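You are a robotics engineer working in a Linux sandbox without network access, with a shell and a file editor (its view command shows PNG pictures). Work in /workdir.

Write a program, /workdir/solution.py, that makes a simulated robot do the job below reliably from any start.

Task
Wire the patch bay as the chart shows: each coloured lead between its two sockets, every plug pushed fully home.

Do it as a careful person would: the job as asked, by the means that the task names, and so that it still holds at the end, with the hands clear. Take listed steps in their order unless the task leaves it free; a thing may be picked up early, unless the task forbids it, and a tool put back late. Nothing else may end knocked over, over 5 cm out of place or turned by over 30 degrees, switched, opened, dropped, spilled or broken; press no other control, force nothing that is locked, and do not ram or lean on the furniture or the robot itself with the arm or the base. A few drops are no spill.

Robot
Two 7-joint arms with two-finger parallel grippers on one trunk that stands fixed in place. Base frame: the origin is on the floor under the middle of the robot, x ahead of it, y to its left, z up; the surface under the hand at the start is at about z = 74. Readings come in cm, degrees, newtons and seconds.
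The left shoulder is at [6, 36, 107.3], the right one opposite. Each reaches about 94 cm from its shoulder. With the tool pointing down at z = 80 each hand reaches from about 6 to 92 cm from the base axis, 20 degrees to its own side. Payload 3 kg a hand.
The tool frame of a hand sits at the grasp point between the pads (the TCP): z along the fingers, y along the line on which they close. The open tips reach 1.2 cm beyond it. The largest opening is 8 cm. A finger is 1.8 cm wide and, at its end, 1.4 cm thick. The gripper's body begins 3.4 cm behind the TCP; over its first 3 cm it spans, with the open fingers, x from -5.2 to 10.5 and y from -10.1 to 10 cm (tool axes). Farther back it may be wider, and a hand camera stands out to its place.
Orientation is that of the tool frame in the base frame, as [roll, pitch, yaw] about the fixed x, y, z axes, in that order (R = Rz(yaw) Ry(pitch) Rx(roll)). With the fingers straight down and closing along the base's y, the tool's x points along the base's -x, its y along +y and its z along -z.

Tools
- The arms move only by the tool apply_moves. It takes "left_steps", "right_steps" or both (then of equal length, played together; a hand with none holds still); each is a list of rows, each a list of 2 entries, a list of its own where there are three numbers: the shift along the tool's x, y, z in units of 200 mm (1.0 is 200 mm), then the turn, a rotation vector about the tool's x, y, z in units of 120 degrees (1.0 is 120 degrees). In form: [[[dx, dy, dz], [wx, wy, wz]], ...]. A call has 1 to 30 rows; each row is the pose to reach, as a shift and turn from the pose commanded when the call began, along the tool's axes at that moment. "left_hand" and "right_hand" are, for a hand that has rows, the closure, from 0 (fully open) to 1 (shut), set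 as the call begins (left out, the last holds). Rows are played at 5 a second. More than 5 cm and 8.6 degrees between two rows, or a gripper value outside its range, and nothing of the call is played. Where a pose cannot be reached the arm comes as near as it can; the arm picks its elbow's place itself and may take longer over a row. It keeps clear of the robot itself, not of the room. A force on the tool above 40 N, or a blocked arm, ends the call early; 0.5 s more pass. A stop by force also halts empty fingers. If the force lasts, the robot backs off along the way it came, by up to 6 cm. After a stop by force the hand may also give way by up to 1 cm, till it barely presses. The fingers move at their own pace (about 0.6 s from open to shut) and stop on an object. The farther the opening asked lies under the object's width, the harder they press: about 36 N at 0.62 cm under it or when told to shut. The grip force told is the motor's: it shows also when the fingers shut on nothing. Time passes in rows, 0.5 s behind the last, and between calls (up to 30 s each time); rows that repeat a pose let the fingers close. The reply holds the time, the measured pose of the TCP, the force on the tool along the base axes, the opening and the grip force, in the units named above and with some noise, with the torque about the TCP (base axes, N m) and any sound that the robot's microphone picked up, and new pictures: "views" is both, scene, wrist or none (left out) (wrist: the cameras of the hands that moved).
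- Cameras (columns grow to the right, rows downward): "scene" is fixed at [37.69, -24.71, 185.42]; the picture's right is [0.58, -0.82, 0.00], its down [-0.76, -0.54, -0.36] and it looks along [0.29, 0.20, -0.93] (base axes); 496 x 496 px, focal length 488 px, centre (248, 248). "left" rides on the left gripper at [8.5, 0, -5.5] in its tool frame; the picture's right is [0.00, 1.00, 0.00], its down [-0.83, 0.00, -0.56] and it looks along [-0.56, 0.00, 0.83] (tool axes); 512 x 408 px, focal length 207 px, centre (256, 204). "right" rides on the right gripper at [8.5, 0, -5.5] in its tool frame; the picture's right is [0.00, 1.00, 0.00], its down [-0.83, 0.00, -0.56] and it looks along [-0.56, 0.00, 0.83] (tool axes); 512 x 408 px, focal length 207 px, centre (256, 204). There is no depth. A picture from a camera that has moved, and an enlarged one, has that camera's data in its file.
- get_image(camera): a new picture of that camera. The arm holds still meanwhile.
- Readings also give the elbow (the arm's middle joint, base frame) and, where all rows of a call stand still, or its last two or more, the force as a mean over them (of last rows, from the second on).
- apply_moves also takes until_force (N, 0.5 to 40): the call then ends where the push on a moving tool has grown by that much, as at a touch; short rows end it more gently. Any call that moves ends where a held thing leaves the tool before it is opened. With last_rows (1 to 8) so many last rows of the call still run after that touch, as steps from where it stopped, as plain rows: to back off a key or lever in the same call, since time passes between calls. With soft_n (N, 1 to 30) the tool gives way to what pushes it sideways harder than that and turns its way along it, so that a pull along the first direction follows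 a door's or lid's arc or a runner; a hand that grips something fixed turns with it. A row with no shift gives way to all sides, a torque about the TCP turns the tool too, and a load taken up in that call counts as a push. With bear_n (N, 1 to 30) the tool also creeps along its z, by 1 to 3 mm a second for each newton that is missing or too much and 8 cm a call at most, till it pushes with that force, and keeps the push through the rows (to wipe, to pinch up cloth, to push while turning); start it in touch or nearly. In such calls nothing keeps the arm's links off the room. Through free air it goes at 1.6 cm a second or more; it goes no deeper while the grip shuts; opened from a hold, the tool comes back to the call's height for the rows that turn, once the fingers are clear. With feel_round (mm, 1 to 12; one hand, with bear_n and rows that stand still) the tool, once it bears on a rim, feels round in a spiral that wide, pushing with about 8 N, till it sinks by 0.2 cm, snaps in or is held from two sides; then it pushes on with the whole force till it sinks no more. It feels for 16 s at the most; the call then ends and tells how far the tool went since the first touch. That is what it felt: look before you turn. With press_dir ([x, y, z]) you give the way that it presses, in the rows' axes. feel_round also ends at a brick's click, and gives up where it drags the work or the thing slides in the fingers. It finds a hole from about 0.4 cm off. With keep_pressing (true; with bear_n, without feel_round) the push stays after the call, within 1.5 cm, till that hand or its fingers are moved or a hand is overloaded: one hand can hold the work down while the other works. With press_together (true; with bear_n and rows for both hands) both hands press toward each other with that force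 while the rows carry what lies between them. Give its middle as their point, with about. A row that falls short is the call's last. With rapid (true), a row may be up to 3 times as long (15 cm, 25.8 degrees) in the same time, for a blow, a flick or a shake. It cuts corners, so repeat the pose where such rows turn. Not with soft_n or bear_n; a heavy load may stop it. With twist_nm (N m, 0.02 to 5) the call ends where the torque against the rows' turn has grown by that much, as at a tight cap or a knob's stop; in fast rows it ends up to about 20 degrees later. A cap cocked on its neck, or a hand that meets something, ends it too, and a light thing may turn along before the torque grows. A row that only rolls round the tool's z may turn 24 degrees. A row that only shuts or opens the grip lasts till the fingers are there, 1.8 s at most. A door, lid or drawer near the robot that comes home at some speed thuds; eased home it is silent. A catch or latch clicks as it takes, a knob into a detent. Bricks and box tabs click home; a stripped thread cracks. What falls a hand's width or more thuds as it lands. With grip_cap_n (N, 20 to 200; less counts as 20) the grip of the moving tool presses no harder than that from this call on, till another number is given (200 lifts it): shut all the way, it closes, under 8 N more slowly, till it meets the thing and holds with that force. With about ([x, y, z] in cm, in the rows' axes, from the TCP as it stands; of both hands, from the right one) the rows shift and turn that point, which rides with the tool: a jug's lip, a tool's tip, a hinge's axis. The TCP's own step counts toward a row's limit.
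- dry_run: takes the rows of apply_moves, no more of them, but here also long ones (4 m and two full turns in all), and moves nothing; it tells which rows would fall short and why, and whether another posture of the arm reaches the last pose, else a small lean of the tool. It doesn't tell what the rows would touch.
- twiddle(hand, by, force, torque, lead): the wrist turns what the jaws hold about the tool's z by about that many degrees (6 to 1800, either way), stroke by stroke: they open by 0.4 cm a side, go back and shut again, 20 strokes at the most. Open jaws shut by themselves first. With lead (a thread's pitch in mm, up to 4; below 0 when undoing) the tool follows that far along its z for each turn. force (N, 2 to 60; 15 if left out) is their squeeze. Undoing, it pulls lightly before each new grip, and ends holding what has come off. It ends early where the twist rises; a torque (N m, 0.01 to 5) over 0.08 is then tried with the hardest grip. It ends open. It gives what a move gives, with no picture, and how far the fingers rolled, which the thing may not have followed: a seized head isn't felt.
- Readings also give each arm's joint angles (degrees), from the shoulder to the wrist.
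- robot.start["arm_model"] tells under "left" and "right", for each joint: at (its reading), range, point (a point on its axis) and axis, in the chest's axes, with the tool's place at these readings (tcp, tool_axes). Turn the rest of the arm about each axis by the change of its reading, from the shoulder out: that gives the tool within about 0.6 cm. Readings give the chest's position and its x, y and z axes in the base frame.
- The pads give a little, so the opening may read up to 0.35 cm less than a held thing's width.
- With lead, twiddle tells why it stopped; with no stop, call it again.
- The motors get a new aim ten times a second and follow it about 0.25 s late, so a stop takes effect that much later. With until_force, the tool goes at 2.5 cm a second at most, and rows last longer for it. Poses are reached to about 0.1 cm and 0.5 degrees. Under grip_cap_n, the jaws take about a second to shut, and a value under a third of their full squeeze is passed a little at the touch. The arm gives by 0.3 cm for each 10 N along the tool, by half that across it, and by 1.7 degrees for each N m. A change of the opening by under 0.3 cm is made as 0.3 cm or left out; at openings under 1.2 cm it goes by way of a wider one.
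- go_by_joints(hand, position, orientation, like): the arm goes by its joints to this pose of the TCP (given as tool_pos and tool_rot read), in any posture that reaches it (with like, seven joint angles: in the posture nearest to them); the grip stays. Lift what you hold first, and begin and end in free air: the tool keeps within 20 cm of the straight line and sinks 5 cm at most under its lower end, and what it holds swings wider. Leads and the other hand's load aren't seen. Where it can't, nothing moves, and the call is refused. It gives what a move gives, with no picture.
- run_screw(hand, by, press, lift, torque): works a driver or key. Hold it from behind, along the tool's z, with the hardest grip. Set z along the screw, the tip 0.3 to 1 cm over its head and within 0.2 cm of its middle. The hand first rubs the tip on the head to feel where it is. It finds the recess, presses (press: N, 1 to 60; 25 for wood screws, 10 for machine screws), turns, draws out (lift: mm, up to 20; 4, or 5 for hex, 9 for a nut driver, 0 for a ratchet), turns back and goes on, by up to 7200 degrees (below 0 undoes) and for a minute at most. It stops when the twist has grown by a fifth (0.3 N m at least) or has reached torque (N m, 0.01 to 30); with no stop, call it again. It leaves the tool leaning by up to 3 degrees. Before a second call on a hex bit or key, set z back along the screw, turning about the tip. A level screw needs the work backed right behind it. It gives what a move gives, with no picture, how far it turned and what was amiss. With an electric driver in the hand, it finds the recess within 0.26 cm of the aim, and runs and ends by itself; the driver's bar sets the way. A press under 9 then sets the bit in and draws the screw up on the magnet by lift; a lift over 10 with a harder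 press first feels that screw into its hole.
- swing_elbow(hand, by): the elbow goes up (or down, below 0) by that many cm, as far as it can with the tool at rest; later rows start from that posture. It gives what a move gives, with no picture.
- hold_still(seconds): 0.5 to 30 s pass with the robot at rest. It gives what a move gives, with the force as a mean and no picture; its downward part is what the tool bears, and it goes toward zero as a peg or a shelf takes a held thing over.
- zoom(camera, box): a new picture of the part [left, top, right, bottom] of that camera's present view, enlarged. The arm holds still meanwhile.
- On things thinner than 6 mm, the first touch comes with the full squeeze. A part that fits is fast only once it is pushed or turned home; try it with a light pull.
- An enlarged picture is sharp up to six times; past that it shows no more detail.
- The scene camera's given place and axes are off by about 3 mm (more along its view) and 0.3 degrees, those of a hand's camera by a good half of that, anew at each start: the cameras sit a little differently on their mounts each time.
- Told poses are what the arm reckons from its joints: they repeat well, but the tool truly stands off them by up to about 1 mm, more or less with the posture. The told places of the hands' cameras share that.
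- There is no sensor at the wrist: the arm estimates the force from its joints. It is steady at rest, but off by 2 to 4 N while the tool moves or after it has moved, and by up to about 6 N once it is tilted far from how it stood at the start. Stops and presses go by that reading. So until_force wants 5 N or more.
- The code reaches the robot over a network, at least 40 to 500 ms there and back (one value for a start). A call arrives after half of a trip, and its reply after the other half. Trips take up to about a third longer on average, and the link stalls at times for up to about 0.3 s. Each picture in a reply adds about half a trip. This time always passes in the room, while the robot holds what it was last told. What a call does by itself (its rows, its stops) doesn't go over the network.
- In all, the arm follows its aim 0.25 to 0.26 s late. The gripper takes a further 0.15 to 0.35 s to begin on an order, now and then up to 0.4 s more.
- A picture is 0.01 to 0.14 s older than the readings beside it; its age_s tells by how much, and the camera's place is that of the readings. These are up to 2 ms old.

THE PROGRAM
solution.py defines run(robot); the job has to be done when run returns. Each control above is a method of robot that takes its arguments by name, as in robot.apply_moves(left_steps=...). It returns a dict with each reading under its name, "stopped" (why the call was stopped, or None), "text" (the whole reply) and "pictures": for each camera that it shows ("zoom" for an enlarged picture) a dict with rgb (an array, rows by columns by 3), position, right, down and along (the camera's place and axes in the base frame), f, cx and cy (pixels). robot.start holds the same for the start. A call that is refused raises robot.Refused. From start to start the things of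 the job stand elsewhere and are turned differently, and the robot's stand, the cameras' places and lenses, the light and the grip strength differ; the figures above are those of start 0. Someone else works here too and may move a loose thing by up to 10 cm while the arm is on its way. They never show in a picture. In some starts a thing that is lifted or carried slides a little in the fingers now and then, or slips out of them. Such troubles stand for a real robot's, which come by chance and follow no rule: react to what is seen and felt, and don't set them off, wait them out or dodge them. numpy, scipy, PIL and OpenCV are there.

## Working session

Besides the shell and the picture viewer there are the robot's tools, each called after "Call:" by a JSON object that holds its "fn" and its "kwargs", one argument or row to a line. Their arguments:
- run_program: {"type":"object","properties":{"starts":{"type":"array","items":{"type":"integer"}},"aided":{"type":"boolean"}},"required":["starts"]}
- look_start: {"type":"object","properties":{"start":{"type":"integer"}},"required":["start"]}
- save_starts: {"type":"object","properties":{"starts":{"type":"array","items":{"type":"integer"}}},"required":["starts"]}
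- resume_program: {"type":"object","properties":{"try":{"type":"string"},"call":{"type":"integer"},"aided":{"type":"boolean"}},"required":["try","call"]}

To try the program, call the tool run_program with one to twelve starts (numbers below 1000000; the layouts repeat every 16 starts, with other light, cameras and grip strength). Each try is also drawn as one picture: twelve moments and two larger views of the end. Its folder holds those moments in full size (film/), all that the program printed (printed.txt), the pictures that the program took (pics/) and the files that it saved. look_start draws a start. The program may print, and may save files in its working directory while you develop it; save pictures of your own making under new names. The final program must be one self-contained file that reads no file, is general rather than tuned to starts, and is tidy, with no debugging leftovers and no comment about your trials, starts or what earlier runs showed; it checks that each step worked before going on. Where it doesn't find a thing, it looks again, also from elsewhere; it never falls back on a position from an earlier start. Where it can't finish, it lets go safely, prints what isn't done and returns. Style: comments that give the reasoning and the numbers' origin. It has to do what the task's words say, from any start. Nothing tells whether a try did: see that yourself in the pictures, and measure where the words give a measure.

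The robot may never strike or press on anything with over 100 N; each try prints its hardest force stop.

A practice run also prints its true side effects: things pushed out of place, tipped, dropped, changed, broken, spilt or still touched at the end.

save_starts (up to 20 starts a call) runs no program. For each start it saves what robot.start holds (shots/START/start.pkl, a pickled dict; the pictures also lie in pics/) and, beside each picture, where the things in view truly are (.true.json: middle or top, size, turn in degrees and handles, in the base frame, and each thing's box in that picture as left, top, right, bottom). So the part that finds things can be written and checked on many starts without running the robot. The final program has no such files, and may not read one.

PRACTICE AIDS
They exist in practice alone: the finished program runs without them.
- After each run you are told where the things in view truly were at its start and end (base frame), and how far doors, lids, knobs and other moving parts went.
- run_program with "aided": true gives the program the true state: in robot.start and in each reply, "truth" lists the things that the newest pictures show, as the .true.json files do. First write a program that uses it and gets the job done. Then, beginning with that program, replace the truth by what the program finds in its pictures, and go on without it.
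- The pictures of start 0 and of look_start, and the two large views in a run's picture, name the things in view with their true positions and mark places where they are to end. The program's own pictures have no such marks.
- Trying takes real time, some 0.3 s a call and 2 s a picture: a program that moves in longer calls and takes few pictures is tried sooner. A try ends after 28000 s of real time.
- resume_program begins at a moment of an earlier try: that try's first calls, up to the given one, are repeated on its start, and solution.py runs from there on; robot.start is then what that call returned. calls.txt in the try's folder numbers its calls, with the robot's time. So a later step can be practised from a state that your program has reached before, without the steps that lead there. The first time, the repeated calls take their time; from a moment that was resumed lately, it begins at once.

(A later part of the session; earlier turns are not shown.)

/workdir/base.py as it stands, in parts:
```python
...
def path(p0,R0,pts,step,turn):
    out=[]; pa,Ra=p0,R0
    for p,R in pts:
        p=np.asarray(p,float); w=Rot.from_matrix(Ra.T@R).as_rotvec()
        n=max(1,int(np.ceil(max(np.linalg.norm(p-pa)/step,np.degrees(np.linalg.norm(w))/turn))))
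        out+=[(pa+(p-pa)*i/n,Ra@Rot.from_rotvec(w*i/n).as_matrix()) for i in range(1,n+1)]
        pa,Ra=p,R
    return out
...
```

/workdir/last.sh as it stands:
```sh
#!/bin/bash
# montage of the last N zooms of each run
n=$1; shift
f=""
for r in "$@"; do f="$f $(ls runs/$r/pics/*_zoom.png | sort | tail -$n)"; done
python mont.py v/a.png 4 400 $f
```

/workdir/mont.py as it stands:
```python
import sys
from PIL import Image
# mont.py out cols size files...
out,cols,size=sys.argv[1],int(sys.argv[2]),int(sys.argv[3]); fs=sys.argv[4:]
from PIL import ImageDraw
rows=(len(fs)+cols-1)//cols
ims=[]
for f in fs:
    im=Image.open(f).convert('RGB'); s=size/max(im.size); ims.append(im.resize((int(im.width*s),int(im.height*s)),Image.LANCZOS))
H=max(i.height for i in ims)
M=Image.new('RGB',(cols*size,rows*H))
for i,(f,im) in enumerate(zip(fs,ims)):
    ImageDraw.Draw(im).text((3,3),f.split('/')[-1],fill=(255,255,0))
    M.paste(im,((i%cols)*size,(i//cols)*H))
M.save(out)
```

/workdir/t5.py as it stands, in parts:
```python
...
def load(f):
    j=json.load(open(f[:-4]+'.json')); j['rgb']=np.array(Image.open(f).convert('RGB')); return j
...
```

View /workdir/v/a.png

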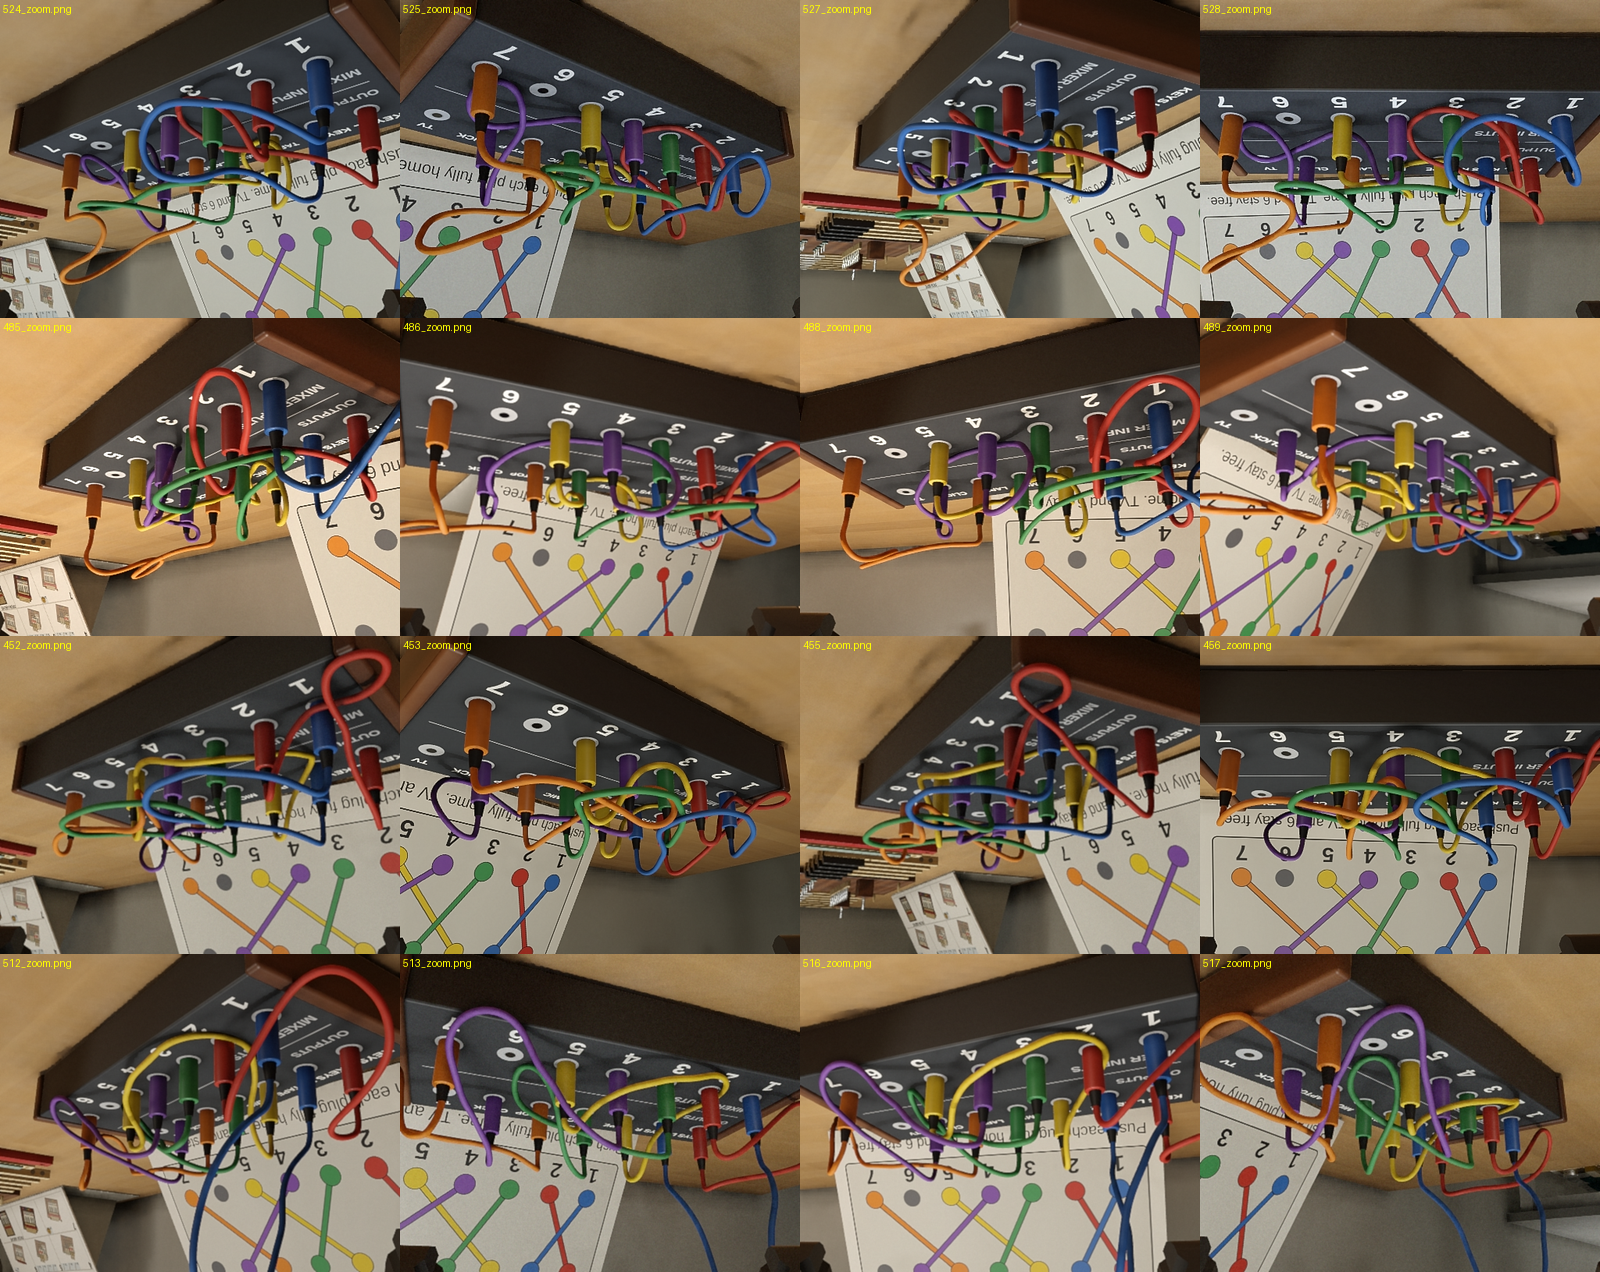

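Call:
{"fn": "run_program", "kwargs": {
  "starts": [213,230,247,264,281,298]
}}

```text
start 213: the program ran to its end; ended at 959 s after 415 calls; force stops 0; side effects: none; picture: runs/051_start213/film.png
truly, at the start (base frame, cm): red patch lead middle [55.9, 16.6, 74.3]; red plug middle [47.3, 16.5, 74.7], turned -105.0 degrees; red plug middle [45.7, 12.6, 74.7], turned 59.0 degrees; blue patch lead middle [82.1, -48.6, 74.3]; blue plug middle [70.6, -47.1, 74.7], turned 14.0 degrees; blue plug middle [70.8, -51.3, 74.7], turned 84.0 degrees; yellow patch lead middle [60.8, -31.7, 74.3]; yellow plug middle [50.2, -26.8, 74.7], turned 43.0 degrees; yellow plug middle [49.1, -30.9, 74.7], turned 64.0 degrees; green patch lead middle [75.5, 31.2, 74.3]; green plug middle [65.7, 37.5, 74.7], turned 46.0 degrees; green plug middle [64.1, 33.6, 74.7], turned -101.0 degrees; orange patch lead middle [78.0, -38.5, 74.3]; orange plug middle [66.6, -35.9, 74.7], turned 55.0 degrees; orange plug middle [66.4, -40.1, 74.7], turned 76.0 degrees; purple patch lead middle [71.5, 15.0, 74.3]
truly, at the end (base frame, cm): red patch lead middle [66.7, 6.4, 81.7]; red plug middle [70.8, 4.4, 79.5], turned 164.0 degrees; red plug middle [63.0, -0.1, 79.5], turned 4.0 degrees; blue patch lead middle [63.3, -1.6, 85.6]; blue plug middle [62.8, 3.9, 79.5], turned -2.0 degrees; blue plug middle [71.0, 0.3, 79.5], turned 58.0 degrees; yellow patch lead middle [67.5, -9.8, 85.5]; yellow plug middle [71.3, -3.7, 79.5], turned -113.0 degrees; yellow plug middle [63.7, -12.4, 79.5], turned -1.0 degrees; green patch lead middle [65.3, -10.7, 85.3]; green plug middle [71.5, -7.8, 79.5], turned -115.0 degrees; green plug middle [63.3, -4.2, 79.5], turned 3.0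 degrees; orange patch lead middle [68.3, -17.9, 87.7]; orange plug middle [71.8, -11.9, 79.5], turned -105.0 degrees; orange plug middle [64.3, -20.6, 79.5], turned 6.0 degrees; purple patch lead middle [63.3, -14.5, 86.1]

start 230: the program ran to its end; ended at 1015 s after 447 calls; force stops 0; side effects: none; picture: runs/051_start230/film.png
truly, at the start (base frame, cm): red patch lead middle [63.8, 20.3, 74.4]; red plug middle [53.5, 25.8, 74.7], turned 58.0 degrees; red plug middle [52.3, 21.9, 74.7], turned -105.0 degrees; blue patch lead middle [71.5, -37.9, 74.3]; blue plug middle [60.1, -35.6, 74.7], turned 9.0 degrees; blue plug middle [60.0, -39.8, 74.7], turned 80.0 degrees; yellow patch lead middle [66.9, -10.0, 74.3]; yellow plug middle [55.4, -8.3, 74.7], turned -70.0 degrees; yellow plug middle [55.5, -12.4, 74.7], turned 63.0 degrees; green patch lead middle [73.4, 36.7, 74.3]; green plug middle [63.8, 43.4, 74.7], turned 43.0 degrees; green plug middle [62.1, 39.6, 74.7], turned -103.0 degrees; orange patch lead middle [74.6, -23.5, 74.3]; orange plug middle [62.9, -24.6, 74.7], turned 73.0 degrees; orange plug middle [64.1, -28.6, 74.7], turned 95.0 degrees; purple patch lead middle [64.8, 15.7, 74.4]
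truly, at the end (base frame, cm): red patch lead middle [68.4, 10.5, 84.3]; red plug middle [66.9, 10.7, 79.5], turned -166.0 degrees; red plug middle [74.7, 15.1, 79.5], turned 136.0 degrees; blue patch lead middle [66.8, 8.8, 85.1]; blue plug middle [66.7, 14.8, 79.5], turned -1.0 degrees; blue plug middle [74.9, 11.0, 79.5], turned 55.0 degrees; yellow patch lead middle [66.3, 4.8, 81.9]; yellow plug middle [75.0, 6.9, 79.5], turned -83.0 degrees; yellow plug middle [67.4, -1.6, 79.5], turned -68.0 degrees; green patch lead middle [67.0, 0.9, 83.3]; green plug middle [75.2, 2.8, 79.5], turned -53.0 degrees; green plug middle [67.0, 6.6, 79.5], turned 7.0 degrees; orange patch lead middle [73.8, -8.4, 85.3]; orange plug middle [75.4, -1.3, 79.5], turned -133.0 degrees; orange plug middle [67.7, -9.8, 79.5], turned -3.0 degrees; purple patch lead middle [68.6, -6.1, 81.6]

start 247: the program ran to its end; ended at 996 s after 433 calls; force stops 0; side effects: none; picture: runs/051_start247/film.png
truly, at the start (base frame, cm): red patch lead middle [76.6, 31.5, 74.3]; red plug middle [68.1, 39.5, 74.7], turned 13.0 degrees; red plug middle [65.8, 35.9, 74.7], turned -113.0 degrees; blue patch lead middle [74.1, -29.9, 74.3]; blue plug middle [62.5, -29.1, 74.7], turned 17.0 degrees; blue plug middle [62.9, -33.2, 74.7], turned 87.0 degrees; yellow patch lead middle [69.3, -14.8, 74.3]; yellow plug middle [57.9, -12.7, 74.7], turned 73.0 degrees; yellow plug middle [57.9, -16.9, 74.7], turned 79.0 degrees; green patch lead middle [59.5, 41.1, 74.3]; green plug middle [47.8, 41.6, 74.7], turned 72.0 degrees; green plug middle [48.4, 37.5, 74.7], turned -58.0 degrees; orange patch lead middle [73.6, -21.3, 74.3]; orange plug middle [62.0, -20.1, 74.7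], turned 62.0 degrees; orange plug middle [62.3, -24.3, 74.7], turned 83.0 degrees; purple patch lead middle [53.8, 10.5, 74.3]
truly, at the end (base frame, cm): red patch lead middle [60.7, 20.2, 81.0]; red plug middle [57.0, 14.1, 79.5], turned 1.0 degrees; red plug middle [65.1, 18.1, 79.5], turned 109.0 degrees; blue patch lead middle [57.0, 12.3, 84.6]; blue plug middle [57.1, 18.2, 79.5], turned -2.0 degrees; blue plug middle [65.0, 14.0, 79.5], turned 52.0 degrees; yellow patch lead middle [57.8, 9.9, 82.4]; yellow plug middle [65.0, 9.9, 79.5], turned -119.0 degrees; yellow plug middle [56.9, 1.8, 79.5], turned -9.0 degrees; green patch lead middle [56.4, 4.6, 83.5]; green plug middle [65.0, 5.8, 79.5], turned -66.0 degrees; green plug middle [57.0, 10.0, 79.5], turned 3.0 degrees; orange patch lead middle [57.2, 0.4, 82.7]; orange plug middle [64.9, 1.7, 79.5], turned -58.0 degrees; orange plug middle [56.9, -6.4, 79.5], turned -1.0 degrees; purple patch lead middle [59.9, -0.2, 81.9]

start 264: the program ran to its end; ended at 1029 s after 459 calls; force stops 0; side effects: none; picture: runs/051_start264/film.png
truly, at the start (base frame, cm): red patch lead middle [82.5, 33.3, 74.3]; red plug middle [71.0, 34.3, 74.7], turned -55.0 degrees; red plug middle [71.3, 30.1, 74.7], turned -77.0 degrees; blue patch lead middle [82.9, -31.8, 74.3]; blue plug middle [71.6, -34.4, 74.7], turned 34.0 degrees; blue plug middle [73.2, -38.3, 74.7], turned 104.0 degrees; yellow patch lead middle [76.0, -16.5, 74.3]; yellow plug middle [64.4, -17.8, 74.7], turned 105.0 degrees; yellow plug middle [65.6, -21.8, 74.7], turned 104.0 degrees; green patch lead middle [61.2, 40.2, 74.3]; green plug middle [49.7, 38.4, 74.7], turned 87.0 degrees; green plug middle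 [51.1, 34.5, 74.7], turned -59.0 degrees; orange patch lead middle [65.0, -27.2, 74.3]; orange plug middle [53.7, -24.4, 74.7], turned 54.0 degrees; orange plug middle [53.4, -28.5, 74.7], turned 75.0 degrees; purple patch lead middle [60.5, 19.5, 74.3]
truly, at the end (base frame, cm): red patch lead middle [68.4, 15.8, 81.6]; red plug middle [75.1, 14.0, 79.5], turned -68.0 degrees; red plug middle [67.0, 10.2, 79.5], turned -7.0 degrees; blue patch lead middle [66.5, 8.8, 85.3]; blue plug middle [67.1, 14.3, 79.5], turned 0.0 degrees; blue plug middle [75.0, 9.9, 79.5], turned 42.0 degrees; yellow patch lead middle [71.5, 5.8, 81.9]; yellow plug middle [74.8, 5.8, 79.5], turned -61.0 degrees; yellow plug middle [66.5, -2.1, 79.5], turned -71.0 degrees; green patch lead middle [66.2, 0.3, 84.8]; green plug middle [74.6, 1.7, 79.5], turned -50.0 degrees; green plug middle [66.8, 6.1, 79.5], turned 1.0 degrees; orange patch lead middle [69.3, -8.7, 87.4]; orange plug middle [66.1, -10.3, 79.5], turned -12.0 degrees; orange plug middle [74.5, -2.4, 79.5], turned 101.0 degrees; purple patch lead middle [68.3, -6.2, 82.5]

start 281: the program ran to its end; ended at 894 s after 412 calls; force stops 0; side effects: none; picture: runs/051_start281/film.png
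truly, at the start (base frame, cm): red patch lead middle [75.8, 18.2, 74.4]; red plug middle [64.2, 18.7, 74.7], turned -170.0 degrees; red plug middle [64.8, 14.4, 74.7], turned -66.0 degrees; blue patch lead middle [67.9, -53.4, 74.3]; blue plug middle [56.3, -53.2, 74.7], turned 20.0 degrees; blue plug middle [57.0, -57.3, 74.7], turned 90.0 degrees; yellow patch lead middle [54.6, -29.8, 74.3]; yellow plug middle [47.2, -20.6, 74.7], turned -26.0 degrees; yellow plug middle [45.1, -24.2, 74.7], turned 55.0 degrees; green patch lead middle [63.9, 18.1, 74.3]; green plug middle [52.5, 20.7, 74.7], turned 53.0 degrees; green plug middle [52.4, 16.5, 74.7], turned 63.0 degrees; orange patch lead middle [57.5, -41.1, 74.3]; orange plug middle [45.8, -41.3, 74.7], turned 69.0 degrees; orange plug middle [46.7, -45.4, 74.7], turned 90.0 degrees; purple patch lead middle [60.1, 8.1, 74.3]
truly, at the end (base frame, cm): red patch lead middle [59.4, 0.1, 82.0]; red plug middle [58.6, -5.6, 79.5], turned 177.0 degrees; red plug middle [66.0, -0.5, 79.5], turned 141.0 degrees; blue patch lead middle [59.4, -7.3, 84.2]; blue plug middle [58.1, -1.5, 79.5], turned 13.0 degrees; blue plug middle [66.5, -4.6, 79.5], turned 67.0 degrees; yellow patch lead middle [59.2, -12.7, 82.1]; yellow plug middle [67.0, -8.6, 79.5], turned -117.0 degrees; yellow plug middle [60.1, -17.8, 79.5], turned -151.0 degrees; green patch lead middle [62.1, -16.0, 83.8]; green plug middle [67.5, -12.7, 79.5], turned -91.0 degrees; green plug middle [59.1, -9.6, 79.5], turned 1.0 degrees; orange patch lead middle [59.0, -20.0, 84.5]; orange plug middle [61.1, -25.9, 79.5], turned 51.0 degrees; orange plug middle [68.0, -16.8, 79.5], turned 67.0 degrees; purple patch lead middle [63.2, -20.9, 82.6]

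start 298: the program ran to its end; ended at 1634 s after 663 calls; force stops 0; side effects: none; picture: runs/051_start298/film.png
truly, at the start (base frame, cm): red patch lead middle [59.6, 11.7, 74.4]; red plug middle [48.5, 11.1, 74.7], turned 87.0 degrees; red plug middle [48.8, 7.0, 74.7], turned 93.0 degrees; blue patch lead middle [57.7, -41.5, 74.3]; blue plug middle [47.1, -37.9, 74.7], turned 23.0 degrees; blue plug middle [46.6, -42.1, 74.7], turned 75.0 degrees; yellow patch lead middle [57.3, -25.2, 74.3]; yellow plug middle [46.2, -22.8, 74.7], turned -4.0 degrees; yellow plug middle [47.9, -26.6, 74.7], turned 107.0 degrees; green patch lead middle [64.3, 23.7, 74.3]; green plug middle [52.7, 25.0, 74.7], turned 72.0 degrees; green plug middle [53.0, 20.9, 74.7], turned -74.0 degrees; orange patch lead middle [75.4, -43.8, 74.3]; orange plug middle [65.9, -37.0, 74.7], turned 40.0 degrees; orange plug middle [64.1, -40.8, 74.7], turned 3.0 degrees; purple patch lead middle [69.4, 14.7, 74.3]
truly, at the end (base frame, cm): red patch lead middle [58.9, 5.0, 83.6]; red plug middle [59.2, 0.2, 79.5], turned 9.0 degrees; red plug middle [67.2, 4.3, 79.5], turned 46.0 degrees; blue patch lead middle [59.6, -2.0, 84.4]; blue plug middle [59.2, 4.3, 79.5], turned -4.0 degrees; blue plug middle [67.2, 0.2, 79.5], turned 81.0 degrees; yellow patch lead middle [62.8, -9.3, 81.9]; yellow plug middle [59.2, -12.1, 79.5], turned -53.0 degrees; yellow plug middle [67.2, -3.9, 79.5], turned 166.0 degrees; green patch lead middle [59.2, -10.1, 84.2]; green plug middle [67.2, -8.0, 79.5], turned -61.0 degrees; green plug middle [59.2, -3.9, 79.5], turned 6.0 degrees; orange patch lead middle [60.8, -12.1, 85.4]; orange plug middle [59.2, -20.3, 79.5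], turned 176.0 degrees; orange plug middle [67.2, -12.1, 79.5], turned 77.0 degrees; purple patch lead middle [60.5, -16.2, 84.0]
```

```bash
cd /workdir; for r in runs/051_*; do echo "== $r"; cat $r/printed.txt; done; ./last.sh 4 051_start213 051_start230 051_start247 051_start264 051_start281 051_start298
```

```text
== runs/051_start213
== runs/051_start230
== runs/051_start247
== runs/051_start264
== runs/051_start281
== runs/051_start298
```

View /workdir/v/a.png

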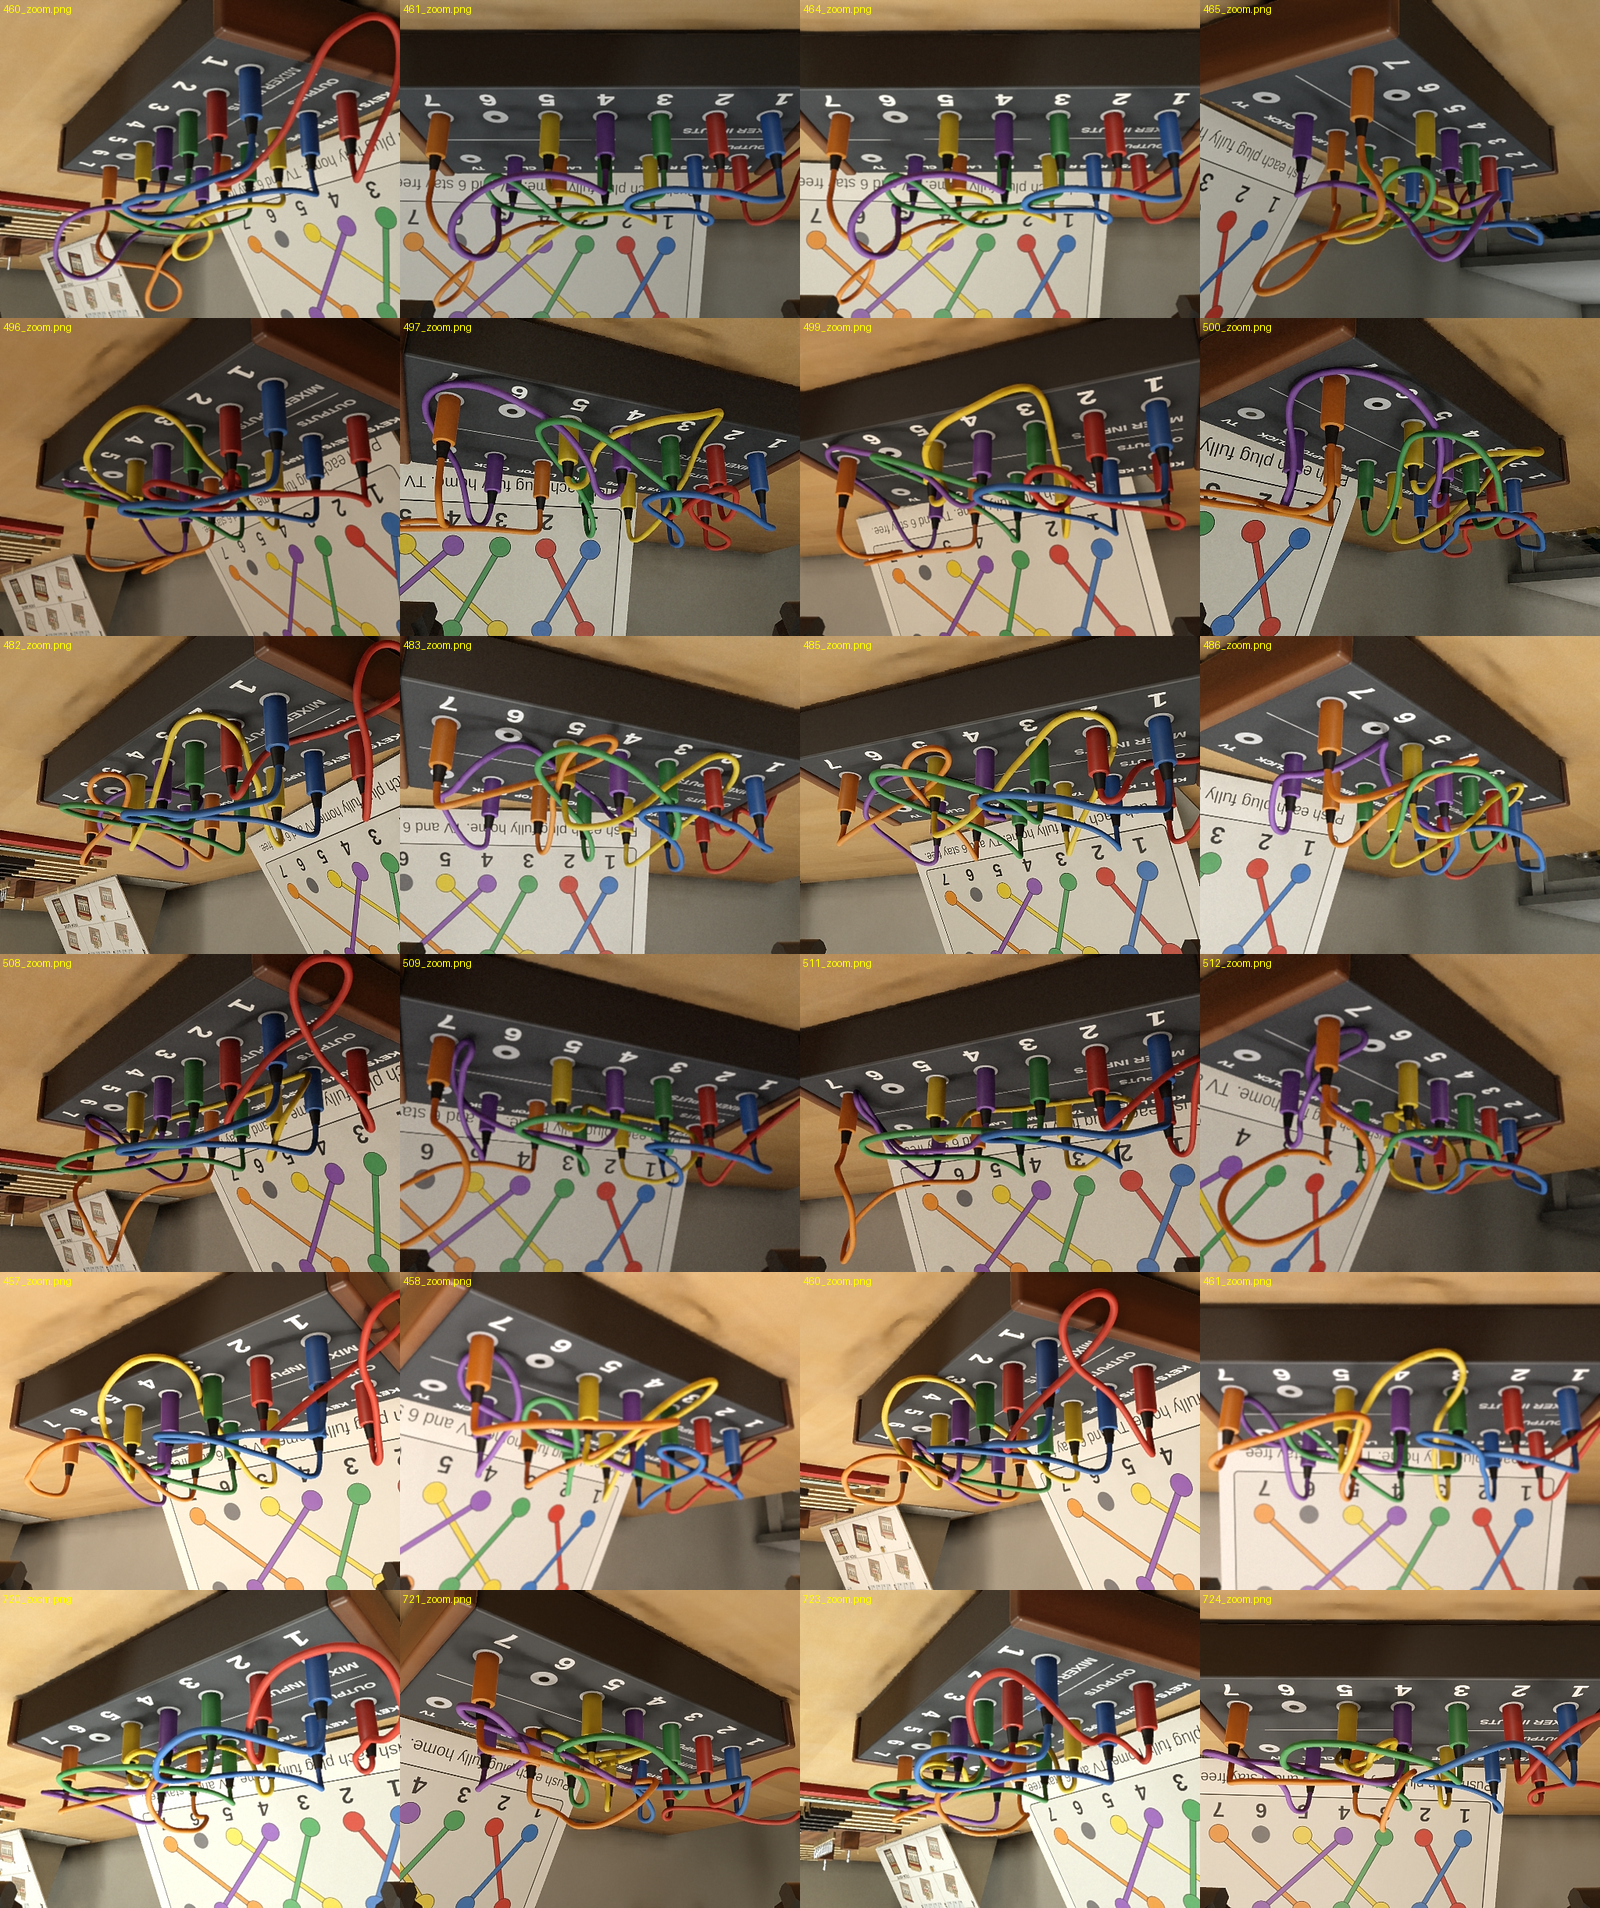

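View /workdir/runs/051_start298/film.png

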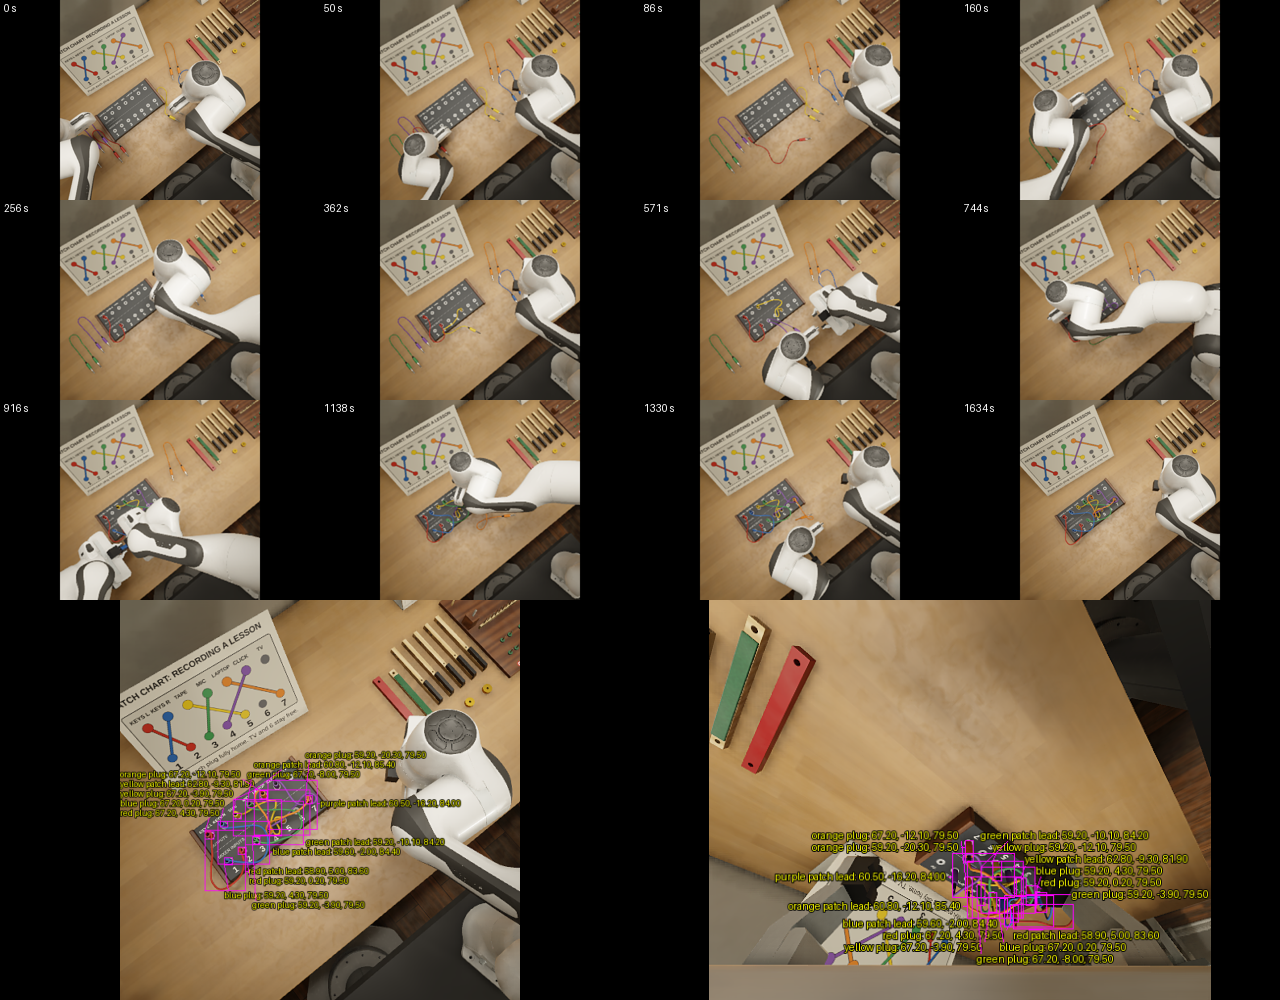

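```bash
cd /workdir && ls runs/051_start298/pics/*.png | wc -l; ls runs/051_start281/pics/*.png | wc -l; python - <<'EOF'
import glob, json, os
for f in sorted(glob.glob('runs/051_start298/pics/*.json'))[:400]:
    j = json.load(open(f))
    p = j.get('position') or j.get('camera', {}).get('position')
    print(os.path.basename(f)[:-5].replace('_zoom','z').replace('_left','L').replace('_right','R').replace('_scene','S'), end=' ')
print()
print(j)
EOF
```

```text
159
97
000L 000R 000S 002L 004R 006L 007R 010L 011R 013z 016z 017z 023z 026z 047z 059z 062z 073z 081z 083L 093z 098z 100z 106z 113z 116R 125z 130z 132z 150z 160z 163z 172z 179z 181R 191z 196z 198z 200z 202z 204z 207z 209z 211z 213z 220R 228z 233z 235R 247z 250z 252z 258z 264z 267R 275z 280z 282z 290z 296z 298R 307z 311z 313z 319z 325z 327R 336z 340z 342z 350z 356z 358R 367z 371z 373z 378z 385z 387L 396z 399z 402z 409z 415z 417L 426z 430z 432z 437z 444z 446L 455z 458z 461z 463z 465z 479z 481z 489z 495z 497R 510z 512R 528z 532z 534z 536z 538z 540z 542z 544z 546z 548z 550z 552z 568z 570z 578z 584z 586R 596z 600z 603z 605z 607z 609z 611z 613z 615z 617z 619z 629z 631z 643z 645z 650z 656z 658R 666z 671z 672z 674z 675z 679L 689z 692z 693z 695z 696z 701R 711z 714z 715z 717z 718z 720z 721z 723z 724z 
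{'position': [30.07, -8.17, 94.86], 'right': [-0.0078, 1.0, 0.0007], 'down': [0.3564, 0.0021, 0.9344], 'along': [0.9343, 0.0075, -0.3564], 'f': 560.1, 'cx': 257.4, 'cy': 225.7, 'age_s': 0.095}
```

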